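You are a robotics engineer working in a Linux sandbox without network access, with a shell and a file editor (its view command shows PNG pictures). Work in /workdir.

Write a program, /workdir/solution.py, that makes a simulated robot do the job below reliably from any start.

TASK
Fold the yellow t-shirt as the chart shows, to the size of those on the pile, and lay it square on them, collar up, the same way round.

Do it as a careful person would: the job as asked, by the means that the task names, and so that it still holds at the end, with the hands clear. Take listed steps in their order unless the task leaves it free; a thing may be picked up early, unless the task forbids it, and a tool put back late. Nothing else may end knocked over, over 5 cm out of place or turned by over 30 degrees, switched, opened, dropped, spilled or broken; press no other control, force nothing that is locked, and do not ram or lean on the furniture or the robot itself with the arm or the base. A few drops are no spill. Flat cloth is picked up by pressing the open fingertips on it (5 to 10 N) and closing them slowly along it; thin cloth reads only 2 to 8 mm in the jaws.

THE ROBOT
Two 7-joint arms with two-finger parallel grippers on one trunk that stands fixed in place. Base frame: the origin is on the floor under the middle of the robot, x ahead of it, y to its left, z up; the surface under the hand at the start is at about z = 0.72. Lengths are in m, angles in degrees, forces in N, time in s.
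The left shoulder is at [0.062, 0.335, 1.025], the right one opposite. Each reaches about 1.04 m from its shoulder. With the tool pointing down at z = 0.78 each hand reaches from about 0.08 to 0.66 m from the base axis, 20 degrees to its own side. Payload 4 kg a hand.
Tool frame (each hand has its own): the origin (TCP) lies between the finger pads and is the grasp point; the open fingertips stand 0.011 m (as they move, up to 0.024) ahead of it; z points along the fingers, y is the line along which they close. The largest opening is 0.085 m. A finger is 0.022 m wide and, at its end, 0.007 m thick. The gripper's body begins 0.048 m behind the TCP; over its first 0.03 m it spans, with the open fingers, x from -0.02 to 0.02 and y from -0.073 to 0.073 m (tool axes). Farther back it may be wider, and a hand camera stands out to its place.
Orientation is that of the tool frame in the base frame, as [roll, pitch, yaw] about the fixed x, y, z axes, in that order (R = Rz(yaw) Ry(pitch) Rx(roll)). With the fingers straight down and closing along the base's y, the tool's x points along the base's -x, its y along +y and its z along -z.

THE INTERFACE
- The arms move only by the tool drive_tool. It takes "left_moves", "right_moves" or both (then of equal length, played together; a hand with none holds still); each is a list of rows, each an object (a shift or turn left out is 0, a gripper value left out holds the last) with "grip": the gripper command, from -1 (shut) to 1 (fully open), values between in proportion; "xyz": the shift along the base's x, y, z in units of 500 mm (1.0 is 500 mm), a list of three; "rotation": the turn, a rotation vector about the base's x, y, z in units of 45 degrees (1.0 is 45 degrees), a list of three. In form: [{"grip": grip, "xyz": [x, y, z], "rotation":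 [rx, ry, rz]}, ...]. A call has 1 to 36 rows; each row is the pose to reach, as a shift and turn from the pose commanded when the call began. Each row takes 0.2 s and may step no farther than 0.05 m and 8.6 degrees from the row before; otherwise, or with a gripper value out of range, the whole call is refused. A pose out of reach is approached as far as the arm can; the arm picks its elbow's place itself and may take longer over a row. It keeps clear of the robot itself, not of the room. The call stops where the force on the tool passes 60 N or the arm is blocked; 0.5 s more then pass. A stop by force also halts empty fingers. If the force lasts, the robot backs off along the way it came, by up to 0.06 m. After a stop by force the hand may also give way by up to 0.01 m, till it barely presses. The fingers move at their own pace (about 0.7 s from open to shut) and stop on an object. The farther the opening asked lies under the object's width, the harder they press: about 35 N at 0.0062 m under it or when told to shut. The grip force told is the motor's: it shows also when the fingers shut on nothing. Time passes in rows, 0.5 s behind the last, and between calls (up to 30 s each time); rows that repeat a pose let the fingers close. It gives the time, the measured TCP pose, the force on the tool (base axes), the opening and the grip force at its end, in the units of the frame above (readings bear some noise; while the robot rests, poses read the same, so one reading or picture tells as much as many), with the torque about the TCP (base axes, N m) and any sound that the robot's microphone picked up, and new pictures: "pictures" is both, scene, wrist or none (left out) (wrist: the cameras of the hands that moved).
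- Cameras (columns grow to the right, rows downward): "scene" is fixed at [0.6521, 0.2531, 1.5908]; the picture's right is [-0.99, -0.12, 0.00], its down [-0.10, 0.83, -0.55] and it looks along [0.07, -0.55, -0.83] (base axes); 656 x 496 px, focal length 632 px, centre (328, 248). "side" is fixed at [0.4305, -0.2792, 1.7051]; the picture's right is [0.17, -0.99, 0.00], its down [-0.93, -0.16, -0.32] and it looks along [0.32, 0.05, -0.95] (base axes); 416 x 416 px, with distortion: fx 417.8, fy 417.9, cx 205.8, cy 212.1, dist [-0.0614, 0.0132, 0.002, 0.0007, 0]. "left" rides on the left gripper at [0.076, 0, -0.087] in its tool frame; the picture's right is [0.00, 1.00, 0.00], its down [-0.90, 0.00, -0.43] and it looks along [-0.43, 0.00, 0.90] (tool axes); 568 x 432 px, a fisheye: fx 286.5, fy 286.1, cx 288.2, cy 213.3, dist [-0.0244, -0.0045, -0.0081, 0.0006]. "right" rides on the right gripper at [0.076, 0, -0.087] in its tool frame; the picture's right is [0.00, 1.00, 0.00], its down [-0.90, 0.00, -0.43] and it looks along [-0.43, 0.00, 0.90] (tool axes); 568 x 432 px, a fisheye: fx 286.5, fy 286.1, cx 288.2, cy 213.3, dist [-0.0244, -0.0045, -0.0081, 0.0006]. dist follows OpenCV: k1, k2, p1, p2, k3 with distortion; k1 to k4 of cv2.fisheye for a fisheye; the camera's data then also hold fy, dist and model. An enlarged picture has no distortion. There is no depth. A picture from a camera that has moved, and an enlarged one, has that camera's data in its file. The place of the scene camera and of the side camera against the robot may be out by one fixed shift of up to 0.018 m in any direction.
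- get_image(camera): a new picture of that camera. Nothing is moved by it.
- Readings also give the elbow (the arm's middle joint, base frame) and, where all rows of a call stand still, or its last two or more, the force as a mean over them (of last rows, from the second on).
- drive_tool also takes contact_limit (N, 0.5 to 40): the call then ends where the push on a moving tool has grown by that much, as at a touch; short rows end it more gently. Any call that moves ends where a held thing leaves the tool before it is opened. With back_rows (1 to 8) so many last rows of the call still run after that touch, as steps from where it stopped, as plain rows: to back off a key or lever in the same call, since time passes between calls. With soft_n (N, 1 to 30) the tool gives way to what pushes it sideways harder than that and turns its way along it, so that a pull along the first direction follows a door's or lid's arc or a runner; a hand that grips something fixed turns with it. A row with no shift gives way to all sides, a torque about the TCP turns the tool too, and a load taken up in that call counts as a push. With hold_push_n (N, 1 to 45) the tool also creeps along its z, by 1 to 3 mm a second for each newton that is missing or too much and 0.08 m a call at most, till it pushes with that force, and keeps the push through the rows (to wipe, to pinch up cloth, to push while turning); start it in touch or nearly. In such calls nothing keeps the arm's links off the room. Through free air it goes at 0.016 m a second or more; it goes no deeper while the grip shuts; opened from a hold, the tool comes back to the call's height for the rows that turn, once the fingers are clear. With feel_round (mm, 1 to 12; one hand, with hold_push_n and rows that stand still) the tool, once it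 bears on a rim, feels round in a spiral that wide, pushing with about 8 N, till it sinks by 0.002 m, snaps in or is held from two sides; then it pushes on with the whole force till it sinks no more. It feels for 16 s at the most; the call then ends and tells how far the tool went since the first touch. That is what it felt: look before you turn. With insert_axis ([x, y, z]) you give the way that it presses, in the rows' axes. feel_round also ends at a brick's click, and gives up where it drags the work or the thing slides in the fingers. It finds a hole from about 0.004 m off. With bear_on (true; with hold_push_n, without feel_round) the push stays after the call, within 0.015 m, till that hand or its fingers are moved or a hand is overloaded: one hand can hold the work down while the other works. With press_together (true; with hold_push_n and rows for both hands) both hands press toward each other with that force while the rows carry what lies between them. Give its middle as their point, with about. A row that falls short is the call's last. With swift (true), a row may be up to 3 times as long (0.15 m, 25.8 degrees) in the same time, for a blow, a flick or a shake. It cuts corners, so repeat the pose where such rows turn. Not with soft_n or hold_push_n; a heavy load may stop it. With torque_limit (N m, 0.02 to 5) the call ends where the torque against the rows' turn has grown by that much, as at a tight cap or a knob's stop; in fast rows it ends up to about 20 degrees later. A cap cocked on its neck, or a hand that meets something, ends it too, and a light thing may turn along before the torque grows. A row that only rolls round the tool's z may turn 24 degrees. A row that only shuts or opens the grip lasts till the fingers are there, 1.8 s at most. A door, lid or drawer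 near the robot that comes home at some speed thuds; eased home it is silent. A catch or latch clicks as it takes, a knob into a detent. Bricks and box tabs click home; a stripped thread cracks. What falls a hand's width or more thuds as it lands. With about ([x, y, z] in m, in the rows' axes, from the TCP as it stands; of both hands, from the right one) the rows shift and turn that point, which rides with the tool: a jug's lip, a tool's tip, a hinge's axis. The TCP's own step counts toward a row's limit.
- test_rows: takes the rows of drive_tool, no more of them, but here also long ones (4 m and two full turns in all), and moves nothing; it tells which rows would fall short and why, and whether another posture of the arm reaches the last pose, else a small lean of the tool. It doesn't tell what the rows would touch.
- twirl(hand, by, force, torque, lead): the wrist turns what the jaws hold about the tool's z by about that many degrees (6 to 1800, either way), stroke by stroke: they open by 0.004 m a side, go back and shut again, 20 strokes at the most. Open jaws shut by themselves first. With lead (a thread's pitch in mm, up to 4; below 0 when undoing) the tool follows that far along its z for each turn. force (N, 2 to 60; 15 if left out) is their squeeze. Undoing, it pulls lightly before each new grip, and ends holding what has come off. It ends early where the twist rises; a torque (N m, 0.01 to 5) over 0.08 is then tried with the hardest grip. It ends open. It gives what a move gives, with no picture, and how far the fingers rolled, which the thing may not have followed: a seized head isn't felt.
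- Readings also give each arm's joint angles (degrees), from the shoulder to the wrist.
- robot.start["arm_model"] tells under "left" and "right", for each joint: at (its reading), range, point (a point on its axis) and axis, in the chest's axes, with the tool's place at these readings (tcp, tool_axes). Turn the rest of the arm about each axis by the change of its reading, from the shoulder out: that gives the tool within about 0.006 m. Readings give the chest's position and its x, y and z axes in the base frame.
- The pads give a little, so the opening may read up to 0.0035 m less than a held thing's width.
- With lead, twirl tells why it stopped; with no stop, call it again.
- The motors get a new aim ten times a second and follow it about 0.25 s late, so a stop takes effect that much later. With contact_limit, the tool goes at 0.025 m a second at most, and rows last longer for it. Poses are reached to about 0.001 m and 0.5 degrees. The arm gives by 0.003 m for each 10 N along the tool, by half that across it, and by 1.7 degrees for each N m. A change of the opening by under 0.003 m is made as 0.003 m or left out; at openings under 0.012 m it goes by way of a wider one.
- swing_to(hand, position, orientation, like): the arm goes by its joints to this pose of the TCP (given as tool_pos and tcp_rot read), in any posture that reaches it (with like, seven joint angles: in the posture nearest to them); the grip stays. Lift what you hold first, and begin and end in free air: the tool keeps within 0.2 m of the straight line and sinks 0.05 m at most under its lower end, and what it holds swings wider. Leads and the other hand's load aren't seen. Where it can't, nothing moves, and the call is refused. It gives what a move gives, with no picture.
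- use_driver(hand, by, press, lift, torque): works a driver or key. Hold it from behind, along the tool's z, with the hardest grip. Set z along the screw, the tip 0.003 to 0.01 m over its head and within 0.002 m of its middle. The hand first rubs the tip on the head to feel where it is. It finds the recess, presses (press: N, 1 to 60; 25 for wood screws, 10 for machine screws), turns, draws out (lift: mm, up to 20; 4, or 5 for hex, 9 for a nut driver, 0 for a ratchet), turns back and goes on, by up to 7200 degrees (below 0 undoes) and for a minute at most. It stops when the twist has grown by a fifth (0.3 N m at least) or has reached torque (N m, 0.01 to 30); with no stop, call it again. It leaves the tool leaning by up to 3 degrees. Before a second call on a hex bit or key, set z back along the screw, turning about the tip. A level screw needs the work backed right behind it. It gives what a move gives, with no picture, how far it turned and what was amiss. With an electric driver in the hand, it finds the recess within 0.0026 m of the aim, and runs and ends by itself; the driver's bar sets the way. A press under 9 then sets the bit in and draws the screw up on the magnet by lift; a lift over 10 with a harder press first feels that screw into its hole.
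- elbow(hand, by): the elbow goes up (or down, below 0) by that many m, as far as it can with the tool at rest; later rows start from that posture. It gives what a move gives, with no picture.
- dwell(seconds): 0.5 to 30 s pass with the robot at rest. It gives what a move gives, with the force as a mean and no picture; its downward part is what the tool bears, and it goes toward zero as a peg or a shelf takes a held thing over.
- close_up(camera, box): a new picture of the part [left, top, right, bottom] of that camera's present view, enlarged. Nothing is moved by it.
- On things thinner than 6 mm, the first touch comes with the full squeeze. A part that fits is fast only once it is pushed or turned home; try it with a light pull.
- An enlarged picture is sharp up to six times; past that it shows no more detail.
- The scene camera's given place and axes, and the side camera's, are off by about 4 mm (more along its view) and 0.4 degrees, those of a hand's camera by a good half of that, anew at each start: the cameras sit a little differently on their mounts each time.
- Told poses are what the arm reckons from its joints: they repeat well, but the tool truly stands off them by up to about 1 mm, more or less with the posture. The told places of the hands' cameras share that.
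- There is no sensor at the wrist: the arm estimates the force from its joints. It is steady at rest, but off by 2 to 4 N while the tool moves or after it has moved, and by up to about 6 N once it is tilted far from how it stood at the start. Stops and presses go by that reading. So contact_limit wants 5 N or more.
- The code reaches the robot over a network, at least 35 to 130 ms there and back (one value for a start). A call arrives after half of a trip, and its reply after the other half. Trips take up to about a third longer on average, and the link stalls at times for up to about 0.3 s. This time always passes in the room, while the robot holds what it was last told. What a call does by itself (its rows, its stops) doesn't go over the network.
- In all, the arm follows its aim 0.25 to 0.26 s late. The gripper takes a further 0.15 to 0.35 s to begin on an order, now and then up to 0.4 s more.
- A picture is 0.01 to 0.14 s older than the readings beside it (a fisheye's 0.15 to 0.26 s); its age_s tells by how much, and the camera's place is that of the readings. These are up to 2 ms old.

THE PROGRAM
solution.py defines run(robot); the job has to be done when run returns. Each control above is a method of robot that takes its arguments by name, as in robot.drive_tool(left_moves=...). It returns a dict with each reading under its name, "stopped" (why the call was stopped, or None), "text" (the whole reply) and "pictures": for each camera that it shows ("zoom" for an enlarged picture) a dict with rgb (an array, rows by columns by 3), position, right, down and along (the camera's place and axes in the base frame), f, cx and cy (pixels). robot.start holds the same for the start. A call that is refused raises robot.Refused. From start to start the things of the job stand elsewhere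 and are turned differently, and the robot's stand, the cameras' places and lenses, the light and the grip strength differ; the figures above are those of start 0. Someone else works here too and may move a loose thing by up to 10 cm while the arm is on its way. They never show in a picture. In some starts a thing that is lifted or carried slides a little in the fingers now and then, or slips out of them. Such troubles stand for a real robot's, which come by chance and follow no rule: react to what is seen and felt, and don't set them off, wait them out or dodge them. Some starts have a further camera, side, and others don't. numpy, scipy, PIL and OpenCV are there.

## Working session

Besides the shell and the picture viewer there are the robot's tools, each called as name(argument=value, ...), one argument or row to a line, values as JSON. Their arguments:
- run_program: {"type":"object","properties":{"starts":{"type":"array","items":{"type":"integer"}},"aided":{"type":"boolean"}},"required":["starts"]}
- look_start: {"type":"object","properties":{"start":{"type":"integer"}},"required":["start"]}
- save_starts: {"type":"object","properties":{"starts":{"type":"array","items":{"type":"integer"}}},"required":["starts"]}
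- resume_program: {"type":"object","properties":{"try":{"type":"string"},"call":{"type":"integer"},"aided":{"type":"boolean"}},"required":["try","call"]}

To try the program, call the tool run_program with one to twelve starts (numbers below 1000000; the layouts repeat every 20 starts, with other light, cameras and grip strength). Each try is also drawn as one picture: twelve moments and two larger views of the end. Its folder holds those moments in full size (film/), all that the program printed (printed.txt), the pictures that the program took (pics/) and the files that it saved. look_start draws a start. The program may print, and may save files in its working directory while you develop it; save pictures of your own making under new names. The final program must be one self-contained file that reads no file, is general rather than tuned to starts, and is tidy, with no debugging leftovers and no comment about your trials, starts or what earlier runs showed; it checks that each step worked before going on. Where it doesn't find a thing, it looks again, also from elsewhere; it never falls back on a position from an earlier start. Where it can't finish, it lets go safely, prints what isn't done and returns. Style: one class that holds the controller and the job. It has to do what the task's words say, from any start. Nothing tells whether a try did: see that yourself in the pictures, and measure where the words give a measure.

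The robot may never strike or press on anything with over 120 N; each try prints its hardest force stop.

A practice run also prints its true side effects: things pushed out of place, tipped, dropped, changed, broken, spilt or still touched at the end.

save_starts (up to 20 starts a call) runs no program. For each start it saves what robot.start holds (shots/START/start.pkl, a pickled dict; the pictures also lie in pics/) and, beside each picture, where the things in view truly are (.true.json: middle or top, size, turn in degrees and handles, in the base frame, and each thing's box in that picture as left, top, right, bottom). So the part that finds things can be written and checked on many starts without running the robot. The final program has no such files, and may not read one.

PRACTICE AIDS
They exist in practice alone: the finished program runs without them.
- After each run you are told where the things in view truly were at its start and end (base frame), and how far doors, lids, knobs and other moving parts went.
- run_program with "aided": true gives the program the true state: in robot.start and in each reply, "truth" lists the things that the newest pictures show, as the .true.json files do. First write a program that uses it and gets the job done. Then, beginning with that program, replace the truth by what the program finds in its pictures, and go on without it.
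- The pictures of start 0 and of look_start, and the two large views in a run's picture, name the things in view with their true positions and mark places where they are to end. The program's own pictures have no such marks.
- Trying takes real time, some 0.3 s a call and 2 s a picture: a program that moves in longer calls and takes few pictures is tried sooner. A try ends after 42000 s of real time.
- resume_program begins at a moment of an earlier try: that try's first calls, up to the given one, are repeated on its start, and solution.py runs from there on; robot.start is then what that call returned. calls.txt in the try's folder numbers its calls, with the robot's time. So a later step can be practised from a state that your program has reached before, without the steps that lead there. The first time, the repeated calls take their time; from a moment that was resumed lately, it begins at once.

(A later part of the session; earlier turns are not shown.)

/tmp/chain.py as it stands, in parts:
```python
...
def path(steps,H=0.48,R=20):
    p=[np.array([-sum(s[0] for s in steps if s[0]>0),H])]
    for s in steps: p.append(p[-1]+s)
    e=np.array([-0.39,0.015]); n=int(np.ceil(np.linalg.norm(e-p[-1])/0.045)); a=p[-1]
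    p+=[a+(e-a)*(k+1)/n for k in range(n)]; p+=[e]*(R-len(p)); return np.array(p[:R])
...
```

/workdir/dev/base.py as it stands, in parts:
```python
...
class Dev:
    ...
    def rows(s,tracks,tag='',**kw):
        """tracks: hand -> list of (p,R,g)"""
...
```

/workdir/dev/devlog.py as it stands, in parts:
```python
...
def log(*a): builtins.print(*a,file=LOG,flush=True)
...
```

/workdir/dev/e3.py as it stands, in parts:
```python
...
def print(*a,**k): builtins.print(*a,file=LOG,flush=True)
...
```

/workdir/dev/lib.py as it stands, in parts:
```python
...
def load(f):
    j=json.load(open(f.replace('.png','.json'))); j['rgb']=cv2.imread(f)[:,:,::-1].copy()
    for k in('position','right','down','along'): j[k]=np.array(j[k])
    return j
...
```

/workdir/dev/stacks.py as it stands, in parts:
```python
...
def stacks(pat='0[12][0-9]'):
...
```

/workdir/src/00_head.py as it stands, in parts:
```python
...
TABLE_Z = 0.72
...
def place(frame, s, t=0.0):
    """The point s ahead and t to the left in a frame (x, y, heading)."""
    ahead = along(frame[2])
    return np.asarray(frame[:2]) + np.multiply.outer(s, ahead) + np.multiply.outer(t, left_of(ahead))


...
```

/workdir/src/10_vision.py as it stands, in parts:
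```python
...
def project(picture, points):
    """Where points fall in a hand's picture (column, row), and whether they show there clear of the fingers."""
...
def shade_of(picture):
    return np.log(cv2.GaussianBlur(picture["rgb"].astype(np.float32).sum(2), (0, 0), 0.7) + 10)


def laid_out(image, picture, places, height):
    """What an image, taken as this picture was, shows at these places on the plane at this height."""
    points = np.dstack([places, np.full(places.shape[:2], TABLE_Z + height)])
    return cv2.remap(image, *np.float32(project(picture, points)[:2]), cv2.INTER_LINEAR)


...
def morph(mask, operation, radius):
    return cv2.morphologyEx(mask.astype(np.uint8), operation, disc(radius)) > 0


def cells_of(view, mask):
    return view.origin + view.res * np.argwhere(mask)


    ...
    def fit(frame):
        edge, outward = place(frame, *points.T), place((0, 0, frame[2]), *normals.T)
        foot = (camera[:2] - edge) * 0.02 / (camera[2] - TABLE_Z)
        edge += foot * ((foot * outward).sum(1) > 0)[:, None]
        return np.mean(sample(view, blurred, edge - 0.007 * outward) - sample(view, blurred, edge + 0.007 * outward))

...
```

View /tmp/a.png

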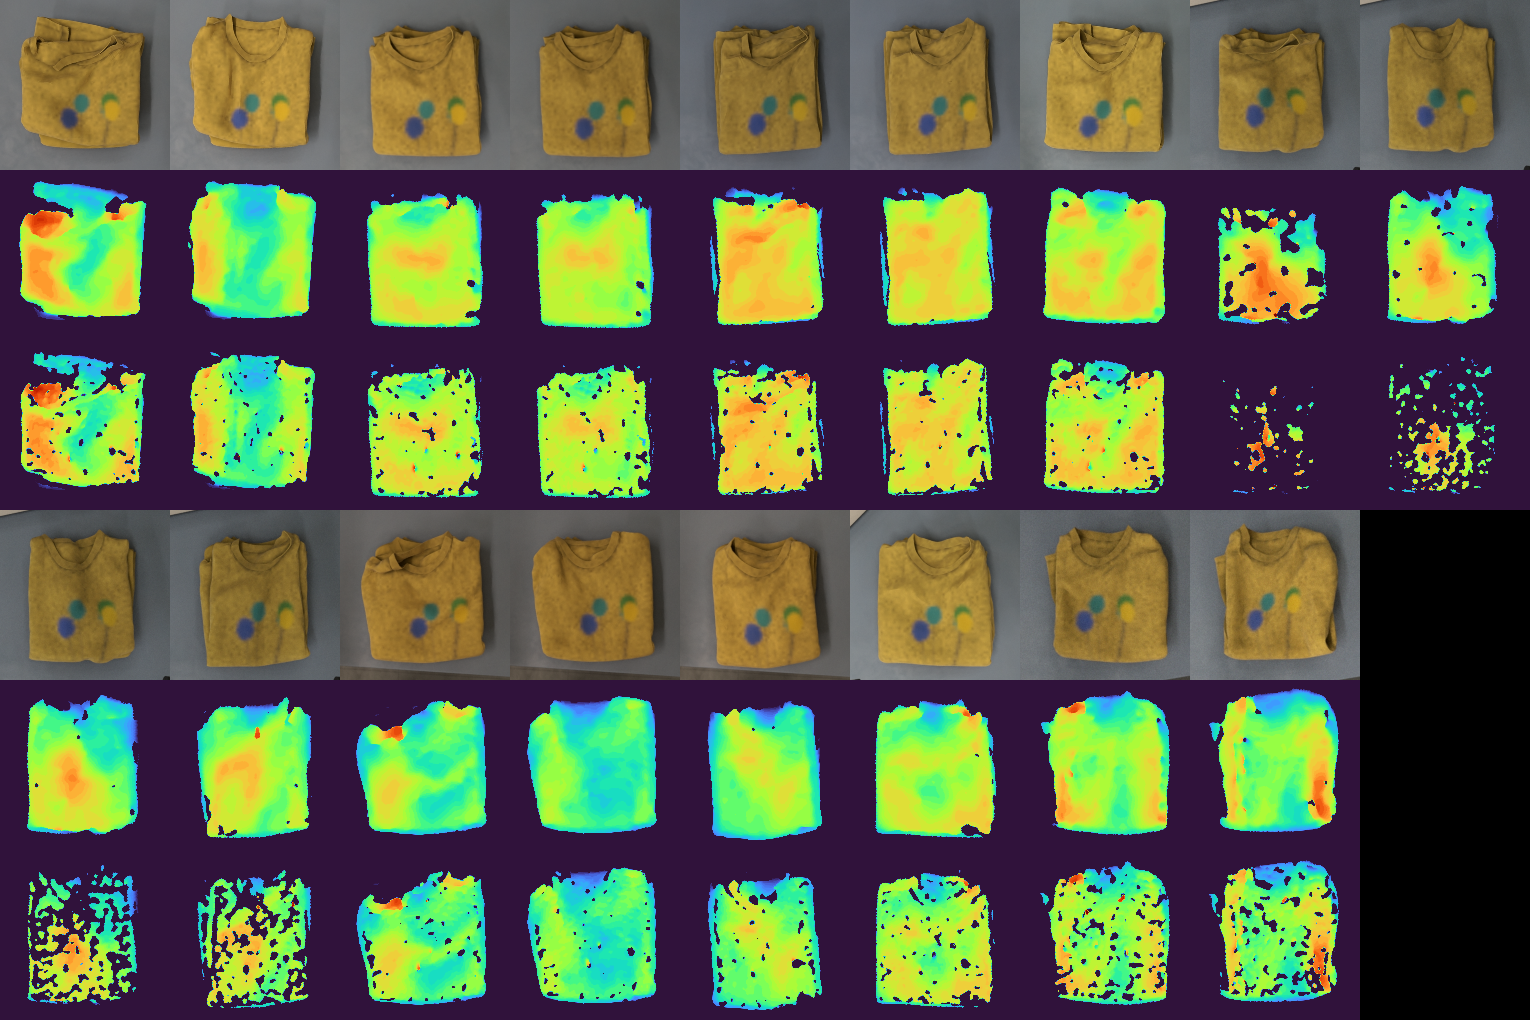

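```bash
cd /workdir; cat > /tmp/al.py <<'E'
import sys; sys.path.insert(0,'/workdir/dev')
from stacks import *
for s in stacks('020'):
    pics=[load(f) for f in s['pics']]; view=s['stack'].view; h=s['heights']; m=h>0.05; hm=np.median(h[m])
    hh=np.where(m,h,hm); hh=cv2.GaussianBlur(hh,(0,0),3)
    pl=cells_of(view,np.ones_like(m)).reshape(*m.shape,2); G=[]
    for p in pics:
        sh=shade_of(p); g=cv2.remap(sh-cv2.GaussianBlur(sh,(0,0),4),*np.float32(project(p,np.dstack([pl,TABLE_Z+hh]))[:2]),cv2.INTER_LINEAR)
        G.append((g/np.sqrt(cv2.GaussianBlur(g*g,(0,0),2)+1e-5)*morph(m,cv2.MORPH_ERODE,5)).astype('f4'))
    o=[]
    for g in G[:3]:
        R=cv2.matchTemplate(g,G[3][8:-8,8:-8],cv2.TM_CCORR_NORMED); R=cv2.resize(R,(17*8,17*8),interpolation=cv2.INTER_CUBIC); ij=np.array(np.unravel_index(R.argmax(),R.shape)); o.append('%.2f %s'%(R.max(),np.round(((ij+.5)/8-8.5)*2,1)))
    print(s['name'],*o,[round(p['position'][2],3) for p in pics])
E
python3 /tmp/al.py; grep -B14 -m1 "^OVER" runs/020_start75/log.txt | cut -c1-210
```

```text
020_103:0 0.96 [-0.6  0.9] 0.93 [ 0.1 -0.9] 0.96 [-0.1 -0.1] [np.float64(1.12), np.float64(1.12), np.float64(1.121), np.float64(1.179)]
020_103:1 0.96 [-0.1  0.1] 0.97 [ 0.1 -0.6] 0.97 [ 0.4 -0.1] [np.float64(1.119), np.float64(1.12), np.float64(1.121), np.float64(1.18)]
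020_68:0 0.94 [0.6 0.4] 0.97 [-0.6 -0.6] 0.95 [1.4 1.4] [np.float64(1.122), np.float64(1.121), np.float64(1.12), np.float64(1.18)]
020_68:1 0.96 [ 0.6 -0.6] 0.97 [0.9 0.6] 0.97 [ 1.1 -0.9] [np.float64(1.12), np.float64(1.12), np.float64(1.12), np.float64(1.18)]
020_70:0 0.94 [-0.6  0.4] 0.94 [-0.4  0.1] 0.96 [-0.6  0.6] [np.float64(1.12), np.float64(1.12), np.float64(1.12), np.float64(1.18)]
020_70:1 0.95 [ 0.1 -0.4] 0.95 [-0.6  0.1] 0.96 [-0.1  0.4] [np.float64(1.12), np.float64(1.119), np.float64(1.12), np.float64(1.18)]
020_72:0 0.96 [-0.9 -0.6] 0.94 [-1.4 -0.1] 0.97 [-0.4  0.9] [np.float64(1.12), np.float64(1.12), np.float64(1.121), np.float64(1.18)]
020_75:0 0.89 [-0.1 -1.1] 0.87 [ 0.9 -2.4] 0.87 [ 2.9 -2.9] [np.float64(1.119), np.float64(1.12), np.float64(1.119), np.float64(1.179)]
020_75:1 0.86 [-2.9 -1.6] 0.86 [-1.6 -3.1] 0.88 [ 0.4 -2.6] [np.float64(1.12), np.float64(1.12), np.float64(1.119), np.float64(1.181)]
020_75:2 0.89 [-1.4  0.1] 0.89 [-0.1 -1.4] 0.90 [ 1.1 -1.1] [np.float64(1.119), np.float64(1.119), np.float64(1.118), np.float64(1.179)]
020_75:3 0.91 [-0.9  0.4] 0.90 [-0.1 -2.9] 0.92 [ 1.1 -0.9] [np.float64(1.119), np.float64(1.119), np.float64(1.12), np.float64(1.179)]
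020_79:0 0.95 [-0.1 -0.1] 0.95 [0.6 0.4] 0.95 [ 0.4 -0.1] [np.float64(1.12), np.float64(1.121), np.float64(1.12), np.float64(1.18)]
020_79:1 0.96 [-0.4  0.4] 0.97 [0.9 0.4] 0.96 [-0.1  0.4] [np.float64(1.12), np.float64(1.12), np.float64(1.12), np.float64(1.18)]
020_79:2 0.96 [0.4 0.4] 0.97 [1.1 0.4] 0.96 [1.1 0.6] [np.float64(1.121), np.float64(1.121), np.float64(1.122), np.float64(1.181)]
020_94:0 0.95 [-0.9  0.1] 0.96 [-0.1  0.1] 0.97 [ 0.4 -0.1] [np.float64(1.119), np.float64(1.12), np.float64(1.119), np.float64(1.178)]
020_97:0 0.87 [-0.4  1.1] 0.85 [ 0.1 -0.6] 0.87 [0.1 1.1] [np.float64(1.12), np.float64(1.12), np.float64(1.12), np.float64(1.18)]
020_97:1 0.88 [-0.4 -0.9] 0.87 [ 0.6 -0.4] 0.88 [-0.4 -1.1] [np.float64(1.119), np.float64(1.119), np.float64(1.118), np.float64(1.179)]
GRIPS r f82 s(9,25) l f82 s(3,-15)
 approach 19r 22s t=231 R(.557,.327,.759) F(-1,-1,-0) w85.3 J(42,74,-28,40,21,45,26) L(.575,.446,.756) F(1,1,-2) w85.3 J(-12,50,18,88,-37,52,-33)
 pinch 12r 131s t=235 R(.597,.324,.731) F(-3,0,5) w4.9 J(40,78,-29,32,20,48,31) L(.617,.440,.730) F(-1,-1,8) w13.3 J(-11,55,17,80,-37,54,-36)
 turn_over 22r 146s t=240 L(.614,.153,.958) F(1,1,-1) w8.1 J(19,41,21,63,-29,82,-74) R(.584,.029,.960) F(0,0,0) w4.9 J(3,42,-42,74,12,54,39)
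 turn_over 12r 101s t=243 L(.784,.110,.784) F(-3,-1,2) w8.1 J(17,66,19,42,-35,64,-74) R(.753,-.012,.784) F(-0,0,-0) w4.9 J(0,75,-43,39,10,61,62)
 turn_over 8r 56s t=245 L(.847,.103,.837) F(-0,-0,-1) w28.1 J(18,64,21,40,-35,57,-75) R(.813,-.034,.835) F(-0,-2,-0) w28.1 J(-2,74,-44,35,10,58,66)
 look_from 14r 18s t=249 L(.687,.174,.999) F(-0,-1,-1) w85.3 J(14,30,4,78,-10,47,16) R(.598,-.286,1.040) F(-0,-2,-1) w85.3 J(-7,26,-19,75,10,70,-7)
DETAIL 12
 look_from 5r 4s t=250 L(.558,.129,.997) F(0,-1,-1) w85.3 J(26,13,6,110,-5,23,5) R(.600,-.322,1.040) F(1,0,-0) w85.3 J(-10,26,-18,75,9,71,-7)
DETAIL 13
 look_from 5r 4s t=252 L(.620,.006,.998) F(0,-0,-0) w85.3 J(37,30,8,78,-0,47,-8) R(.600,-.322,1.040) F(0,-0,-1) w85.3 J(-10,26,-18,75,9,71,-7)
DETAIL 14
 look_from 4r 3s t=254 L(.653,.090,1.059) F(-0,-1,-1) w85.3 J(25,27,6,72,-4,56,3) R(.600,-.322,1.040) F(-0,0,-1) w85.3 J(-10,26,-18,75,9,71,-7)
DETAIL 15
OVER (-2,-10,-17,0) True 6810 H (31,43,43) edges (-10,-11,-11,-71,-73,-23,-1,-5) neck (98,18) smooth True square [False, False, False] 65 min
```

```bash
cd /workdir; for n in 68 70 75 79 97 103; do echo == $n; grep -E "^ smooth|^OVER|^STACK end" runs/020_start$n/log.txt | sed -E 's/ J\([^)]*\)//g; s/corners.*neck/neck/' | cut -c1-170; done
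```

```text
== 68
OVER (5,-0,-13,1) True 8968 H (29,39,39) edges (4,3,-1,-8,-15,-17,-5,0) neck (82,11) smooth True square [True, True, True] 52 min
STACK end centre (-.015,.001) neck (.081,.009) {'top_z': 0.802, 'lies_open': 0.26} [('(.006,.001)', -1), ('(.015,-.006)', -3)]
 smooth 1r 20s t=209 L(.621,-.250,.788) F(2,0,0) w85.2 R(.702,-.266,.796) F(0,0,-1) w85.2
 smooth 1r 45s t=210 L(.621,-.250,.781) F(1,0,4) w85.2
 smooth 1r 28s t=211 L(.622,-.250,.779) F(1,2,14) w85.5 R(.702,-.266,.787) F(0,-0,-1) w85.2
 smooth 6r 189s t=216 R(.813,-.305,.780) F(1,1,-2) w85.2
 smooth 1r 24s t=217 L(.621,-.248,.813) F(1,-1,-1) w85.2 R(.812,-.305,.824) F(1,1,-2) w85.2
OVER (6,0,-11,2) True 9241 H (25,35,35) edges (5,4,-1,-8,-10,-12,-3,2) neck (85,13) smooth False square [True, True, True] 58 min
STACK end centre (-.015,.001) neck (.084,.011) {'top_z': 0.796, 'lies_open': 0.26} [('(.006,-.000)', -1), ('(.015,-.006)', -3)]
== 70
OVER (0,3,-10,-7) True 8429 H (33,41,43) edges (-8,1,2,-5,-15,-9,-16,-10) neck (89,-5) smooth True square [True, True, True] 66 min
STACK end centre (-.012,-.002) neck (.081,-.014) {'top_z': 0.807, 'lies_open': 0.25} [('(.000,.001)', 0), ('(.011,-.010)', -3)]
 smooth 1r 15s t=260 L(.607,-.315,.788) F(2,0,-2) w85.3 R(.685,-.338,.800) F(1,-2,2) w85.3
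 smooth 1r 107s t=262 L(.607,-.315,.780) F(2,-0,2) w85.3
 smooth 1r 54s t=263 L(.607,-.315,.778) F(-2,1,10) w85.7 R(.685,-.338,.790) F(1,-1,0) w85.3
 smooth 6r 277s t=268 R(.792,-.361,.779) F(0,-3,1) w85.3
 smooth 1r 42s t=270 L(.606,-.315,.813) F(1,-1,-2) w85.3 R(.791,-.361,.822) F(0,0,1) w85.3
OVER (1,3,2,-6) True 8911 H (31,35,37) edges (-6,1,3,-5,6,-8,-15,-11) neck (91,-6) smooth False square [True, True, True] 75 min
STACK end centre (-.012,-.002) neck (.081,-.010) {'top_z': 0.793, 'lies_open': 0.25} [('(.001,.001)', 0), ('(.011,-.010)', -3)]
== 75
OVER (-2,-10,-17,0) True 6810 H (31,43,43) edges (-10,-11,-11,-71,-73,-23,-1,-5) neck (98,18) smooth True square [False, False, False] 65 min
STACK end centre (-.017,.013) neck (.053,.012) {'top_z': 0.811, 'lies_open': 0.23} [('(-.000,-.000)', 1), ('(.009,-.008)', -2)]
 smooth 1r 20s t=261 R(.673,.076,.789) F(-1,-0,2) w85.3 L(.756,.070,.799) F(0,-0,-1) w85.3
 smooth 1r 45s t=262 R(.674,.077,.783) F(-0,-0,4) w85.6
 smooth 1r 78s t=263 R(.675,.078,.780) F(-0,-0,12) w86.1 L(.756,.069,.790) F(-1,-1,0) w85.3
 smooth 6r 260s t=268 L(.858,.039,.783) F(-2,-0,-0) w85.3
 smooth 1r 29s t=269 L(.857,.039,.827) F(-1,0,-2) w84.7 R(.672,.076,.814) F(-2,0,1) w85.3
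OVER (-3,-11,-1,5) True 7668 H (25,41,41) edges (-11,-10,-12,-43,-9,-7,-2,0) neck (99,18) smooth True square [False, False, False] 74 min
STACK end centre (-.018,.012) neck (.095,.020) {'top_z': 0.806, 'lies_open': 0.25} [('(-.000,-.000)', 1), ('(.009,-.008)', -2)]
 smooth 1r 16s t=288 R(.671,.078,.789) F(-2,-0,0) w85.3 L(.756,.070,.795) F(0,1,-0) w85.3
 smooth 1r 42s t=290 R(.671,.077,.783) F(-2,0,4) w85.3
 smooth 1r 23s t=290 R(.672,.078,.780) F(-1,-1,14) w85.6 L(.755,.070,.784) F(0,0,-1) w85.3
 smooth 6r 136s t=295 L(.859,.039,.783) F(-1,-1,0) w85.3
 smooth 1r 33s t=296 L(.859,.039,.828) F(-1,-2,-1) w85.3 R(.671,.077,.816) F(-0,1,-0) w85.3
OVER (-2,-9,-3,2) True 7192 H (25,39,39) edges (-9,-4,-13,-45,-60,-9,-0,1) neck (99,18) smooth True square [False, False, False] 79 min
STACK end centre (-.018,.012) neck (.094,.020) {'top_z': 0.805, 'lies_open': 0.25} [('(-.000,-.000)', 1), ('(.009,-.008)', -2)]
OVER (-6,-8,-15,-6) True 0 84 min
OVER (5,-3,-3,0) True 8268 H (23,35,37) edges (-4,-0,-7,-12,-1,-10,-20,-6) neck (98,-9) smooth False square [True, True, True] 140 min
STACK end centre (-.018,-.003) neck (.091,-.014) {'top_z': 0.799, 'lies_open': 0.26} [('(.002,-.002)', 1), ('(.011,-.010)', -2)]
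== 79
OVER (-2,6,-6,15) True 7987 H (19,45,47) edges (-8,-5,4,-10,-7,-41,1,7) neck (93,13) smooth True square [False, False, True] 53 min
STACK end centre (-.006,.003) neck (.090,.009) {'top_z': 0.82, 'lies_open': 0.27} [('(.008,.001)', -1), ('(.021,-.005)', -3)]
 smooth 1r 23s t=208 L(.550,-.159,.788) F(1,-2,-3) w84.9 R(.631,-.141,.786) F(2,1,0) w85.2
 smooth 1r 50s t=210 L(.550,-.159,.779) F(1,0,1) w85.2
 smooth 1r 26s t=211 L(.550,-.159,.777) F(-0,1,13) w85.5 R(.630,-.142,.776) F(1,0,1) w85.2
 smooth 6r 145s t=214 R(.689,-.138,.773) F(-1,-0,2) w85.2
 smooth 1r 39s t=215 R(.677,-.138,.793) F(1,0,1) w85.2
 smooth 1r 37s t=217 L(.551,-.159,.821) F(0,-1,-2) w84.9 R(.678,-.139,.838) F(2,0,0) w85.2
OVER (-4,5,-4,14) True 3324 H (19,25,25) edges (-114,-7,-107,-147,-104,-32,0,11) neck (104,11) smooth False square [False, False, False] 60 min
STACK end centre (-.003,.003) neck (.105,.011) {'top_z': 0.795, 'lies_open': 0.29} [('(.008,.001)', -1), ('(.021,-.005)', -3)]
OVER (-11,-8,-15,-8) True 0 66 min
OVER (8,-2,-15,-4) True 7457 H (21,31,33) edges (-3,-1,-12,-27,-11,-11,-14,-17) neck (88,14) smooth False square [False, False, False] 134 min
STACK end centre (-.015,.004) neck (.087,.008) {'top_z': 0.803, 'lies_open': 0.25} [('(.008,.001)', 0), ('(.021,-.004)', -2)]
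OVER (-10,-8,-15,-8) True 0 146 min
== 97
OVER (-1,12,2,8) True 9241 H (23,41,45) edges (-2,-7,9,-1,2,-2,-13,4) neck (114,1) smooth True square [True, True, True] 55 min
STACK end centre (-.005,-.009) neck (.110,.006) {'top_z': 0.815, 'lies_open': 0.29} [('(.004,-.001)', 0), ('(.014,-.014)', -3)]
 smooth 1r 17s t=238 L(.459,-.368,.788) F(1,0,-1) w85.2 R(.507,-.434,.790) F(0,1,1) w84.8
 smooth 1r 46s t=239 L(.459,-.369,.778) F(-1,-1,2) w85.2
 smooth 1r 22s t=240 L(.461,-.369,.776) F(-1,1,9) w86.0 R(.507,-.434,.781) F(2,0,2) w85.2
 smooth 6r 111s t=243 R(.538,-.476,.779) F(1,1,1) w84.8
 smooth 1r 29s t=244 R(.530,-.467,.797) F(1,0,0) w84.8
 smooth 1r 23s t=245 L(.461,-.369,.821) F(1,1,0) w85.2 R(.530,-.466,.843) F(0,1,-0) w84.8
OVER (-6,10,5,10) True 8390 H (23,43,45) edges (-22,-6,-2,2,-6,9,-15,-3) neck (113,14) smooth True square [True, True, True] 60 min
STACK end centre (-.001,-.008) neck (.116,.012) {'top_z': 0.811, 'lies_open': 0.29} [('(.004,-.001)', 0), ('(.014,-.014)', -3)]
== 103
OVER (-9,6,4,19) True 8281 H (27,49,49) edges (-13,-16,-3,-2,-22,-32,12,12) neck None smooth True square [False, False, False] 71 min
STACK end centre (.001,.008) neck (.044,-.006) {'top_z': 0.818, 'lies_open': 0.27} [('(.001,.000)', 0), ('(.014,-.005)', -3)]
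 smooth 1r 27s t=311 L(.477,-.527,.790) F(-1,1,0) w85.1 R(.542,-.576,.794) F(0,-0,0) w84.9
 smooth 1r 53s t=313 L(.477,-.528,.777) F(0,1,1) w85.1
 smooth 1r 52s t=314 L(.477,-.529,.775) F(-1,2,8) w85.6 R(.542,-.576,.784) F(-0,-1,0) w84.9
 smooth 6r 133s t=319 R(.618,-.641,.778) F(-1,-1,0) w84.9
 smooth 1r 31s t=321 L(.477,-.528,.812) F(-2,2,-0) w85.1 R(.618,-.641,.823) F(1,1,1) w84.9
OVER (-9,6,7,19) True 8804 H (21,35,37) edges (-12,-22,-6,1,1,14,11,13) neck (97,-1) smooth False square [True, True, True] 78 min
STACK end centre (.003,.009) neck (.111,.001) {'top_z': 0.8, 'lies_open': 0.29} [('(.001,.000)', -1), ('(.014,-.005)', -3)]
```

```bash
cd /workdir; python3 - <<'E'
import sys; sys.path.insert(0,'/workdir/dev')
from stacks import *
S={s['name']:s for s in stacks('020')}; rows=[]
st=np.linspace(0.14,-0.14,390)
for n in('020_97:0','020_97:1','020_94:0'):
    s=S[n]; xy=place(s['pile'],*np.meshgrid(st,st,indexing='ij')); det=[load(f) for f in s['details']]
    rows.append(np.hstack([laid_out(p['rgb'][:,:,::-1].copy(),p,xy,0.066) for p in det]))
cv2.imwrite('/tmp/a.png',np.vstack(rows))
E
```

```text
(no output)
```

View /tmp/a.png

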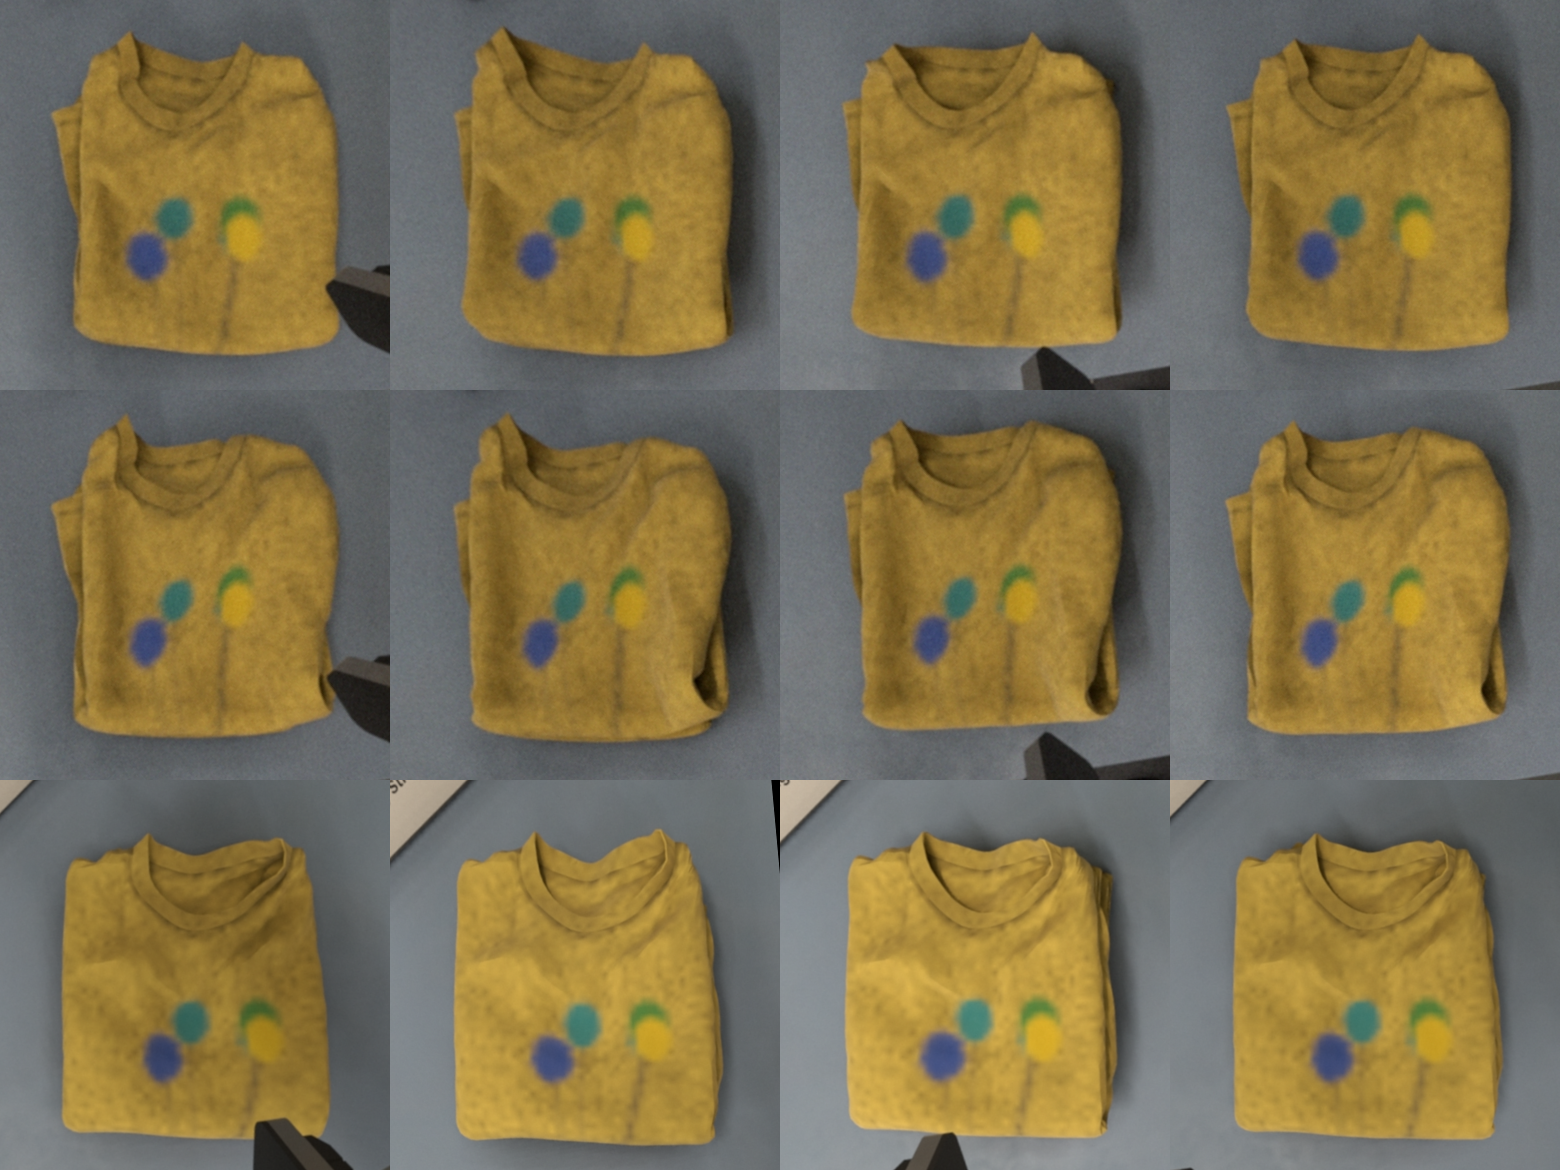

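```bash
cd /workdir; cat > /tmp/w.py <<'E'
import glob,re,numpy as np
np.set_printoptions(linewidth=200,suppress=True,precision=1)
R=[]
for D in sorted(glob.glob('/workdir/runs/0[12][0-9]_start*')):
    if D.split('/')[-1]<'017': continue
    L=[l for l in open(D+'/log.txt') if l.startswith(('EDGES','STRIP','FIT True','PACKET'))]; cur=[]
    for l in L:
        if l.startswith('FIT'): cur=[]; fit=l
        elif l.startswith('EDGES'): cur.append(l)
        elif l.startswith('STRIP') and cur:
            P=[(int(c.split()[1]),[np.array(list(map(float,x.split(',')))) for x in re.findall(r"'\(([^)]*)\)'",c)],c) for c in cur]
            a=[p for p in P if p[0]==-1]; b=[p for p in P if p[0]==1]
            w=float(re.findall(r'\(([^)]*)\)',l)[1].split(',')[1])*1000
            m=lambda v,i:np.mean(v[i]); hem,ch=slice(0,4),slice(6,9)
            r=[m(a[0][1][0],hem),m(a[0][1][1],hem),max(a[0][1][0]),max(a[0][1][1]),m(b[0][1][0],hem),max(b[0][1][0]),m(b[0][1][1],hem),m(b[0][1][1],ch),m(b[-1][1][1],hem),m(b[-1][1][1],ch),m(b[-1][1][0],hem),m(b[-1][1][0],ch),w]
            R.append(r); print(D[-12:],len(a),len(b),'flat L/R hem %3.0f %3.0f slv %3.0f %3.0f | after1 L hem %3.0f slv %3.0f crease R %3.0f %3.0f | after2 R %3.0f %3.0f L %3.0f %3.0f | w %3.0f'%tuple(r),fit.split('err')[1].strip()); cur=[]
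R=np.array(R); print(R.mean(0)); print(R.std(0)); print(np.corrcoef(R.T)[-1]*10)
E
python3 /tmp/w.py
```

```text
/017_start39 2 2 flat L/R hem 155 161 slv 173 208 | after1 L hem 153 slv 167 crease R  90  99 | after2 R  90  99 L  92 104 | w 195 0.0071 hem 0.014
/017_start41 3 2 flat L/R hem 158 156 slv 211 198 | after1 L hem 154 slv 208 crease R  95  90 | after2 R  93  90 L  98  97 | w 189 0.0055 hem 0.006
/017_start44 2 2 flat L/R hem 112 156 slv 188 214 | after1 L hem 114 slv 184 crease R  96  96 | after2 R  93  96 L  92  92 | w 189 0.0060 hem 0.028
/017_start48 2 2 flat L/R hem 157 156 slv 201 208 | after1 L hem 153 slv 185 crease R  95  99 | after2 R  94  98 L  96  93 | w 191 0.0079 hem 0.009
/017_start50 2 2 flat L/R hem 156 157 slv 214 214 | after1 L hem 155 slv 207 crease R  96  98 | after2 R  92  97 L  88  87 | w 183 0.0061 hem 0.012
/017_start53 4 2 flat L/R hem 146 138 slv 176 198 | after1 L hem 148 slv 157 crease R  89 101 | after2 R  90 102 L  87  96 | w 191 0.0089 hem 0.021
/017_start55 2 3 flat L/R hem 115 154 slv 179 212 | after1 L hem 114 slv 171 crease R  88  99 | after2 R  84  98 L  62  91 | w 189 0.0077 hem 0.025
/017_start60 2 2 flat L/R hem 156 156 slv 221 196 | after1 L hem 150 slv 209 crease R  98 105 | after2 R  98 106 L  88  97 | w 201 0.0058 hem 0.015
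/018_start61 3 2 flat L/R hem 158 156 slv 200 198 | after1 L hem 155 slv 195 crease R  98 104 | after2 R  98 103 L  88  84 | w 189 0.0068 hem 0.007
/018_start64 2 3 flat L/R hem 158 157 slv 218 215 | after1 L hem 153 slv 212 crease R 104  94 | after2 R 101  95 L  81  94 | w 190 0.0076 hem 0.014
/018_start73 2 2 flat L/R hem 158 158 slv 188 251 | after1 L hem 155 slv 185 crease R 101  90 | after2 R 100  89 L  91  90 | w 185 0.0059 hem 0.008
/018_start76 2 3 flat L/R hem 157 153 slv 194 203 | after1 L hem 151 slv 189 crease R  96  91 | after2 R  92  91 L  86  85 | w 180 0.0048 hem 0.016
/018_start77 2 4 flat L/R hem 154 151 slv 199 198 | after1 L hem 154 slv 198 crease R  96  93 | after2 R  92  93 L  94  98 | w 192 0.0057 hem 0.016
/018_start80 2 2 flat L/R hem 156 152 slv 199 211 | after1 L hem 156 slv 198 crease R  91  97 | after2 R  91  97 L  83  83 | w 180 0.0050 hem 0.016
/018_start83 3 3 flat L/R hem 152 145 slv 205 185 | after1 L hem 150 slv 198 crease R  93  95 | after2 R  92  95 L  69  85 | w 184 0.0064 hem 0.010
019_start167 2 2 flat L/R hem 150 156 slv 187 201 | after1 L hem 147 slv 185 crease R  95  94 | after2 R  92  93 L  93  94 | w 186 0.0073 hem 0.017
/019_start62 2 2 flat L/R hem 154 151 slv 204 231 | after1 L hem 120 slv 202 crease R  88  91 | after2 R  90  91 L  74  92 | w 181 0.0071 hem 0.021
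/019_start65 3 2 flat L/R hem 157 159 slv 197 204 | after1 L hem 155 slv 194 crease R  93  89 | after2 R  93  90 L  92  91 | w 184 0.0068 hem 0.010
/019_start66 2 2 flat L/R hem 156 155 slv 212 185 | after1 L hem 122 slv 199 crease R  82  85 | after2 R  82  91 L  66 101 | w 188 0.0054 hem 0.017
/019_start71 2 2 flat L/R hem 153 155 slv 198 210 | after1 L hem 148 slv 193 crease R  94  97 | after2 R  91  97 L  93  94 | w 192 0.0065 hem 0.012
/019_start74 2 4 flat L/R hem 158 161 slv 167 201 | after1 L hem 154 slv 164 crease R  90  98 | after2 R  86  97 L  97 101 | w 198 0.0066 hem 0.008
/019_start78 2 2 flat L/R hem 157 157 slv 202 211 | after1 L hem 155 slv 194 crease R 104 106 | after2 R 102 106 L  98 103 | w 207 0.0078 hem 0.014
/019_start78 2 2 flat L/R hem 156 154 slv 212 187 | after1 L hem 155 slv 192 crease R  90 101 | after2 R  90 101 L  96  90 | w 191 0.0083 hem 0.004
/019_start89 2 3 flat L/R hem 157 156 slv 184 218 | after1 L hem 154 slv 180 crease R  90 100 | after2 R  86 100 L  94  87 | w 188 0.0055 hem 0.023
020_start103 3 3 flat L/R hem 155 140 slv 216 183 | after1 L hem 154 slv 216 crease R 102 103 | after2 R 100 108 L  94 100 | w 205 0.0034 hem 0.019
/020_start68 2 2 flat L/R hem 146 154 slv 193 192 | after1 L hem 144 slv 188 crease R  91  93 | after2 R  89  93 L  82  90 | w 180 0.0068 hem 0.016
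/020_start70 2 2 flat L/R hem 154 156 slv 211 191 | after1 L hem 108 slv 208 crease R  71  81 | after2 R  76  81 L  81  83 | w 165 0.0077 hem 0.022
/020_start72 2 2 flat L/R hem 157 159 slv 220 223 | after1 L hem 152 slv 221 crease R  93  97 | after2 R  90  95 L  97  99 | w 193 0.0060 hem 0.011
/020_start75 2 3 flat L/R hem 156 154 slv 196 212 | after1 L hem 142 slv 192 crease R  96  94 | after2 R  95  96 L  82  84 | w 187 0.0059 hem 0.011
/020_start75 3 3 flat L/R hem 152 144 slv 204 212 | after1 L hem 153 slv 202 crease R  86  79 | after2 R  81  86 L 106  72 | w 176 0.0081 hem 0.012
/020_start79 2 2 flat L/R hem 158 158 slv 209 207 | after1 L hem 154 slv 203 crease R  94 107 | after2 R  96 108 L  83  95 | w 196 0.0058 hem 0.014
/020_start79 2 2 flat L/R hem 156 153 slv 212 203 | after1 L hem 156 slv 201 crease R  92 101 | after2 R  91 101 L  73  79 | w 177 0.0065 hem 0.011
/020_start94 2 3 flat L/R hem 157 154 slv 193 207 | after1 L hem 154 slv 190 crease R  93 105 | after2 R  89 105 L  79  90 | w 193 0.0056 hem 0.014
/020_start97 3 3 flat L/R hem 154 152 slv 206 200 | after1 L hem 152 slv 196 crease R  80  81 | after2 R  83  82 L 108 106 | w 190 0.0067 hem 0.012
[152.6 154.  199.7 205.5 146.9 193.6  92.6  95.7  91.2  96.2  87.8  92.  188.4]
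[10.2  5.2 13.5 13.4 13.5 14.1  6.5  7.   5.7  6.7 10.4  7.4  8.1]
[ 0.5  0.7 -0.5 -0.8  3.5 -0.9  5.5  6.4  5.4  6.8  2.9  7.3 10. ]
```

```bash
cd /workdir; grep -ho '{"name": "folding chart[^}]*}' shots/*/pics/*.true.json | sort -u -k4,7 | head -24 | cut -c1-200; ls runs/019_start65/film | head -20
```

```text
{"name": "folding chart", "centre": [0.623, -0.838, 0.853], "size": [0.42, 0.193, 0.265], "yaw": -117.0, "tilt": 0, "foot_top_z": [0.72, 0.985], "box": [-19, 187, 94, 392]}
{"name": "folding chart", "centre": [0.708, -0.741, 0.853], "size": [0.42, 0.193, 0.265], "yaw": -115.0, "tilt": 0, "foot_top_z": [0.72, 0.985], "box": [-19, 235, 120, 451]}
00_0s.png
01_28s.png
02_52s.png
03_85s.png
04_109s.png
05_136s.png
06_163s.png
07_204s.png
08_243s.png
09_289s.png
10_351s.png
11_428s.png
```

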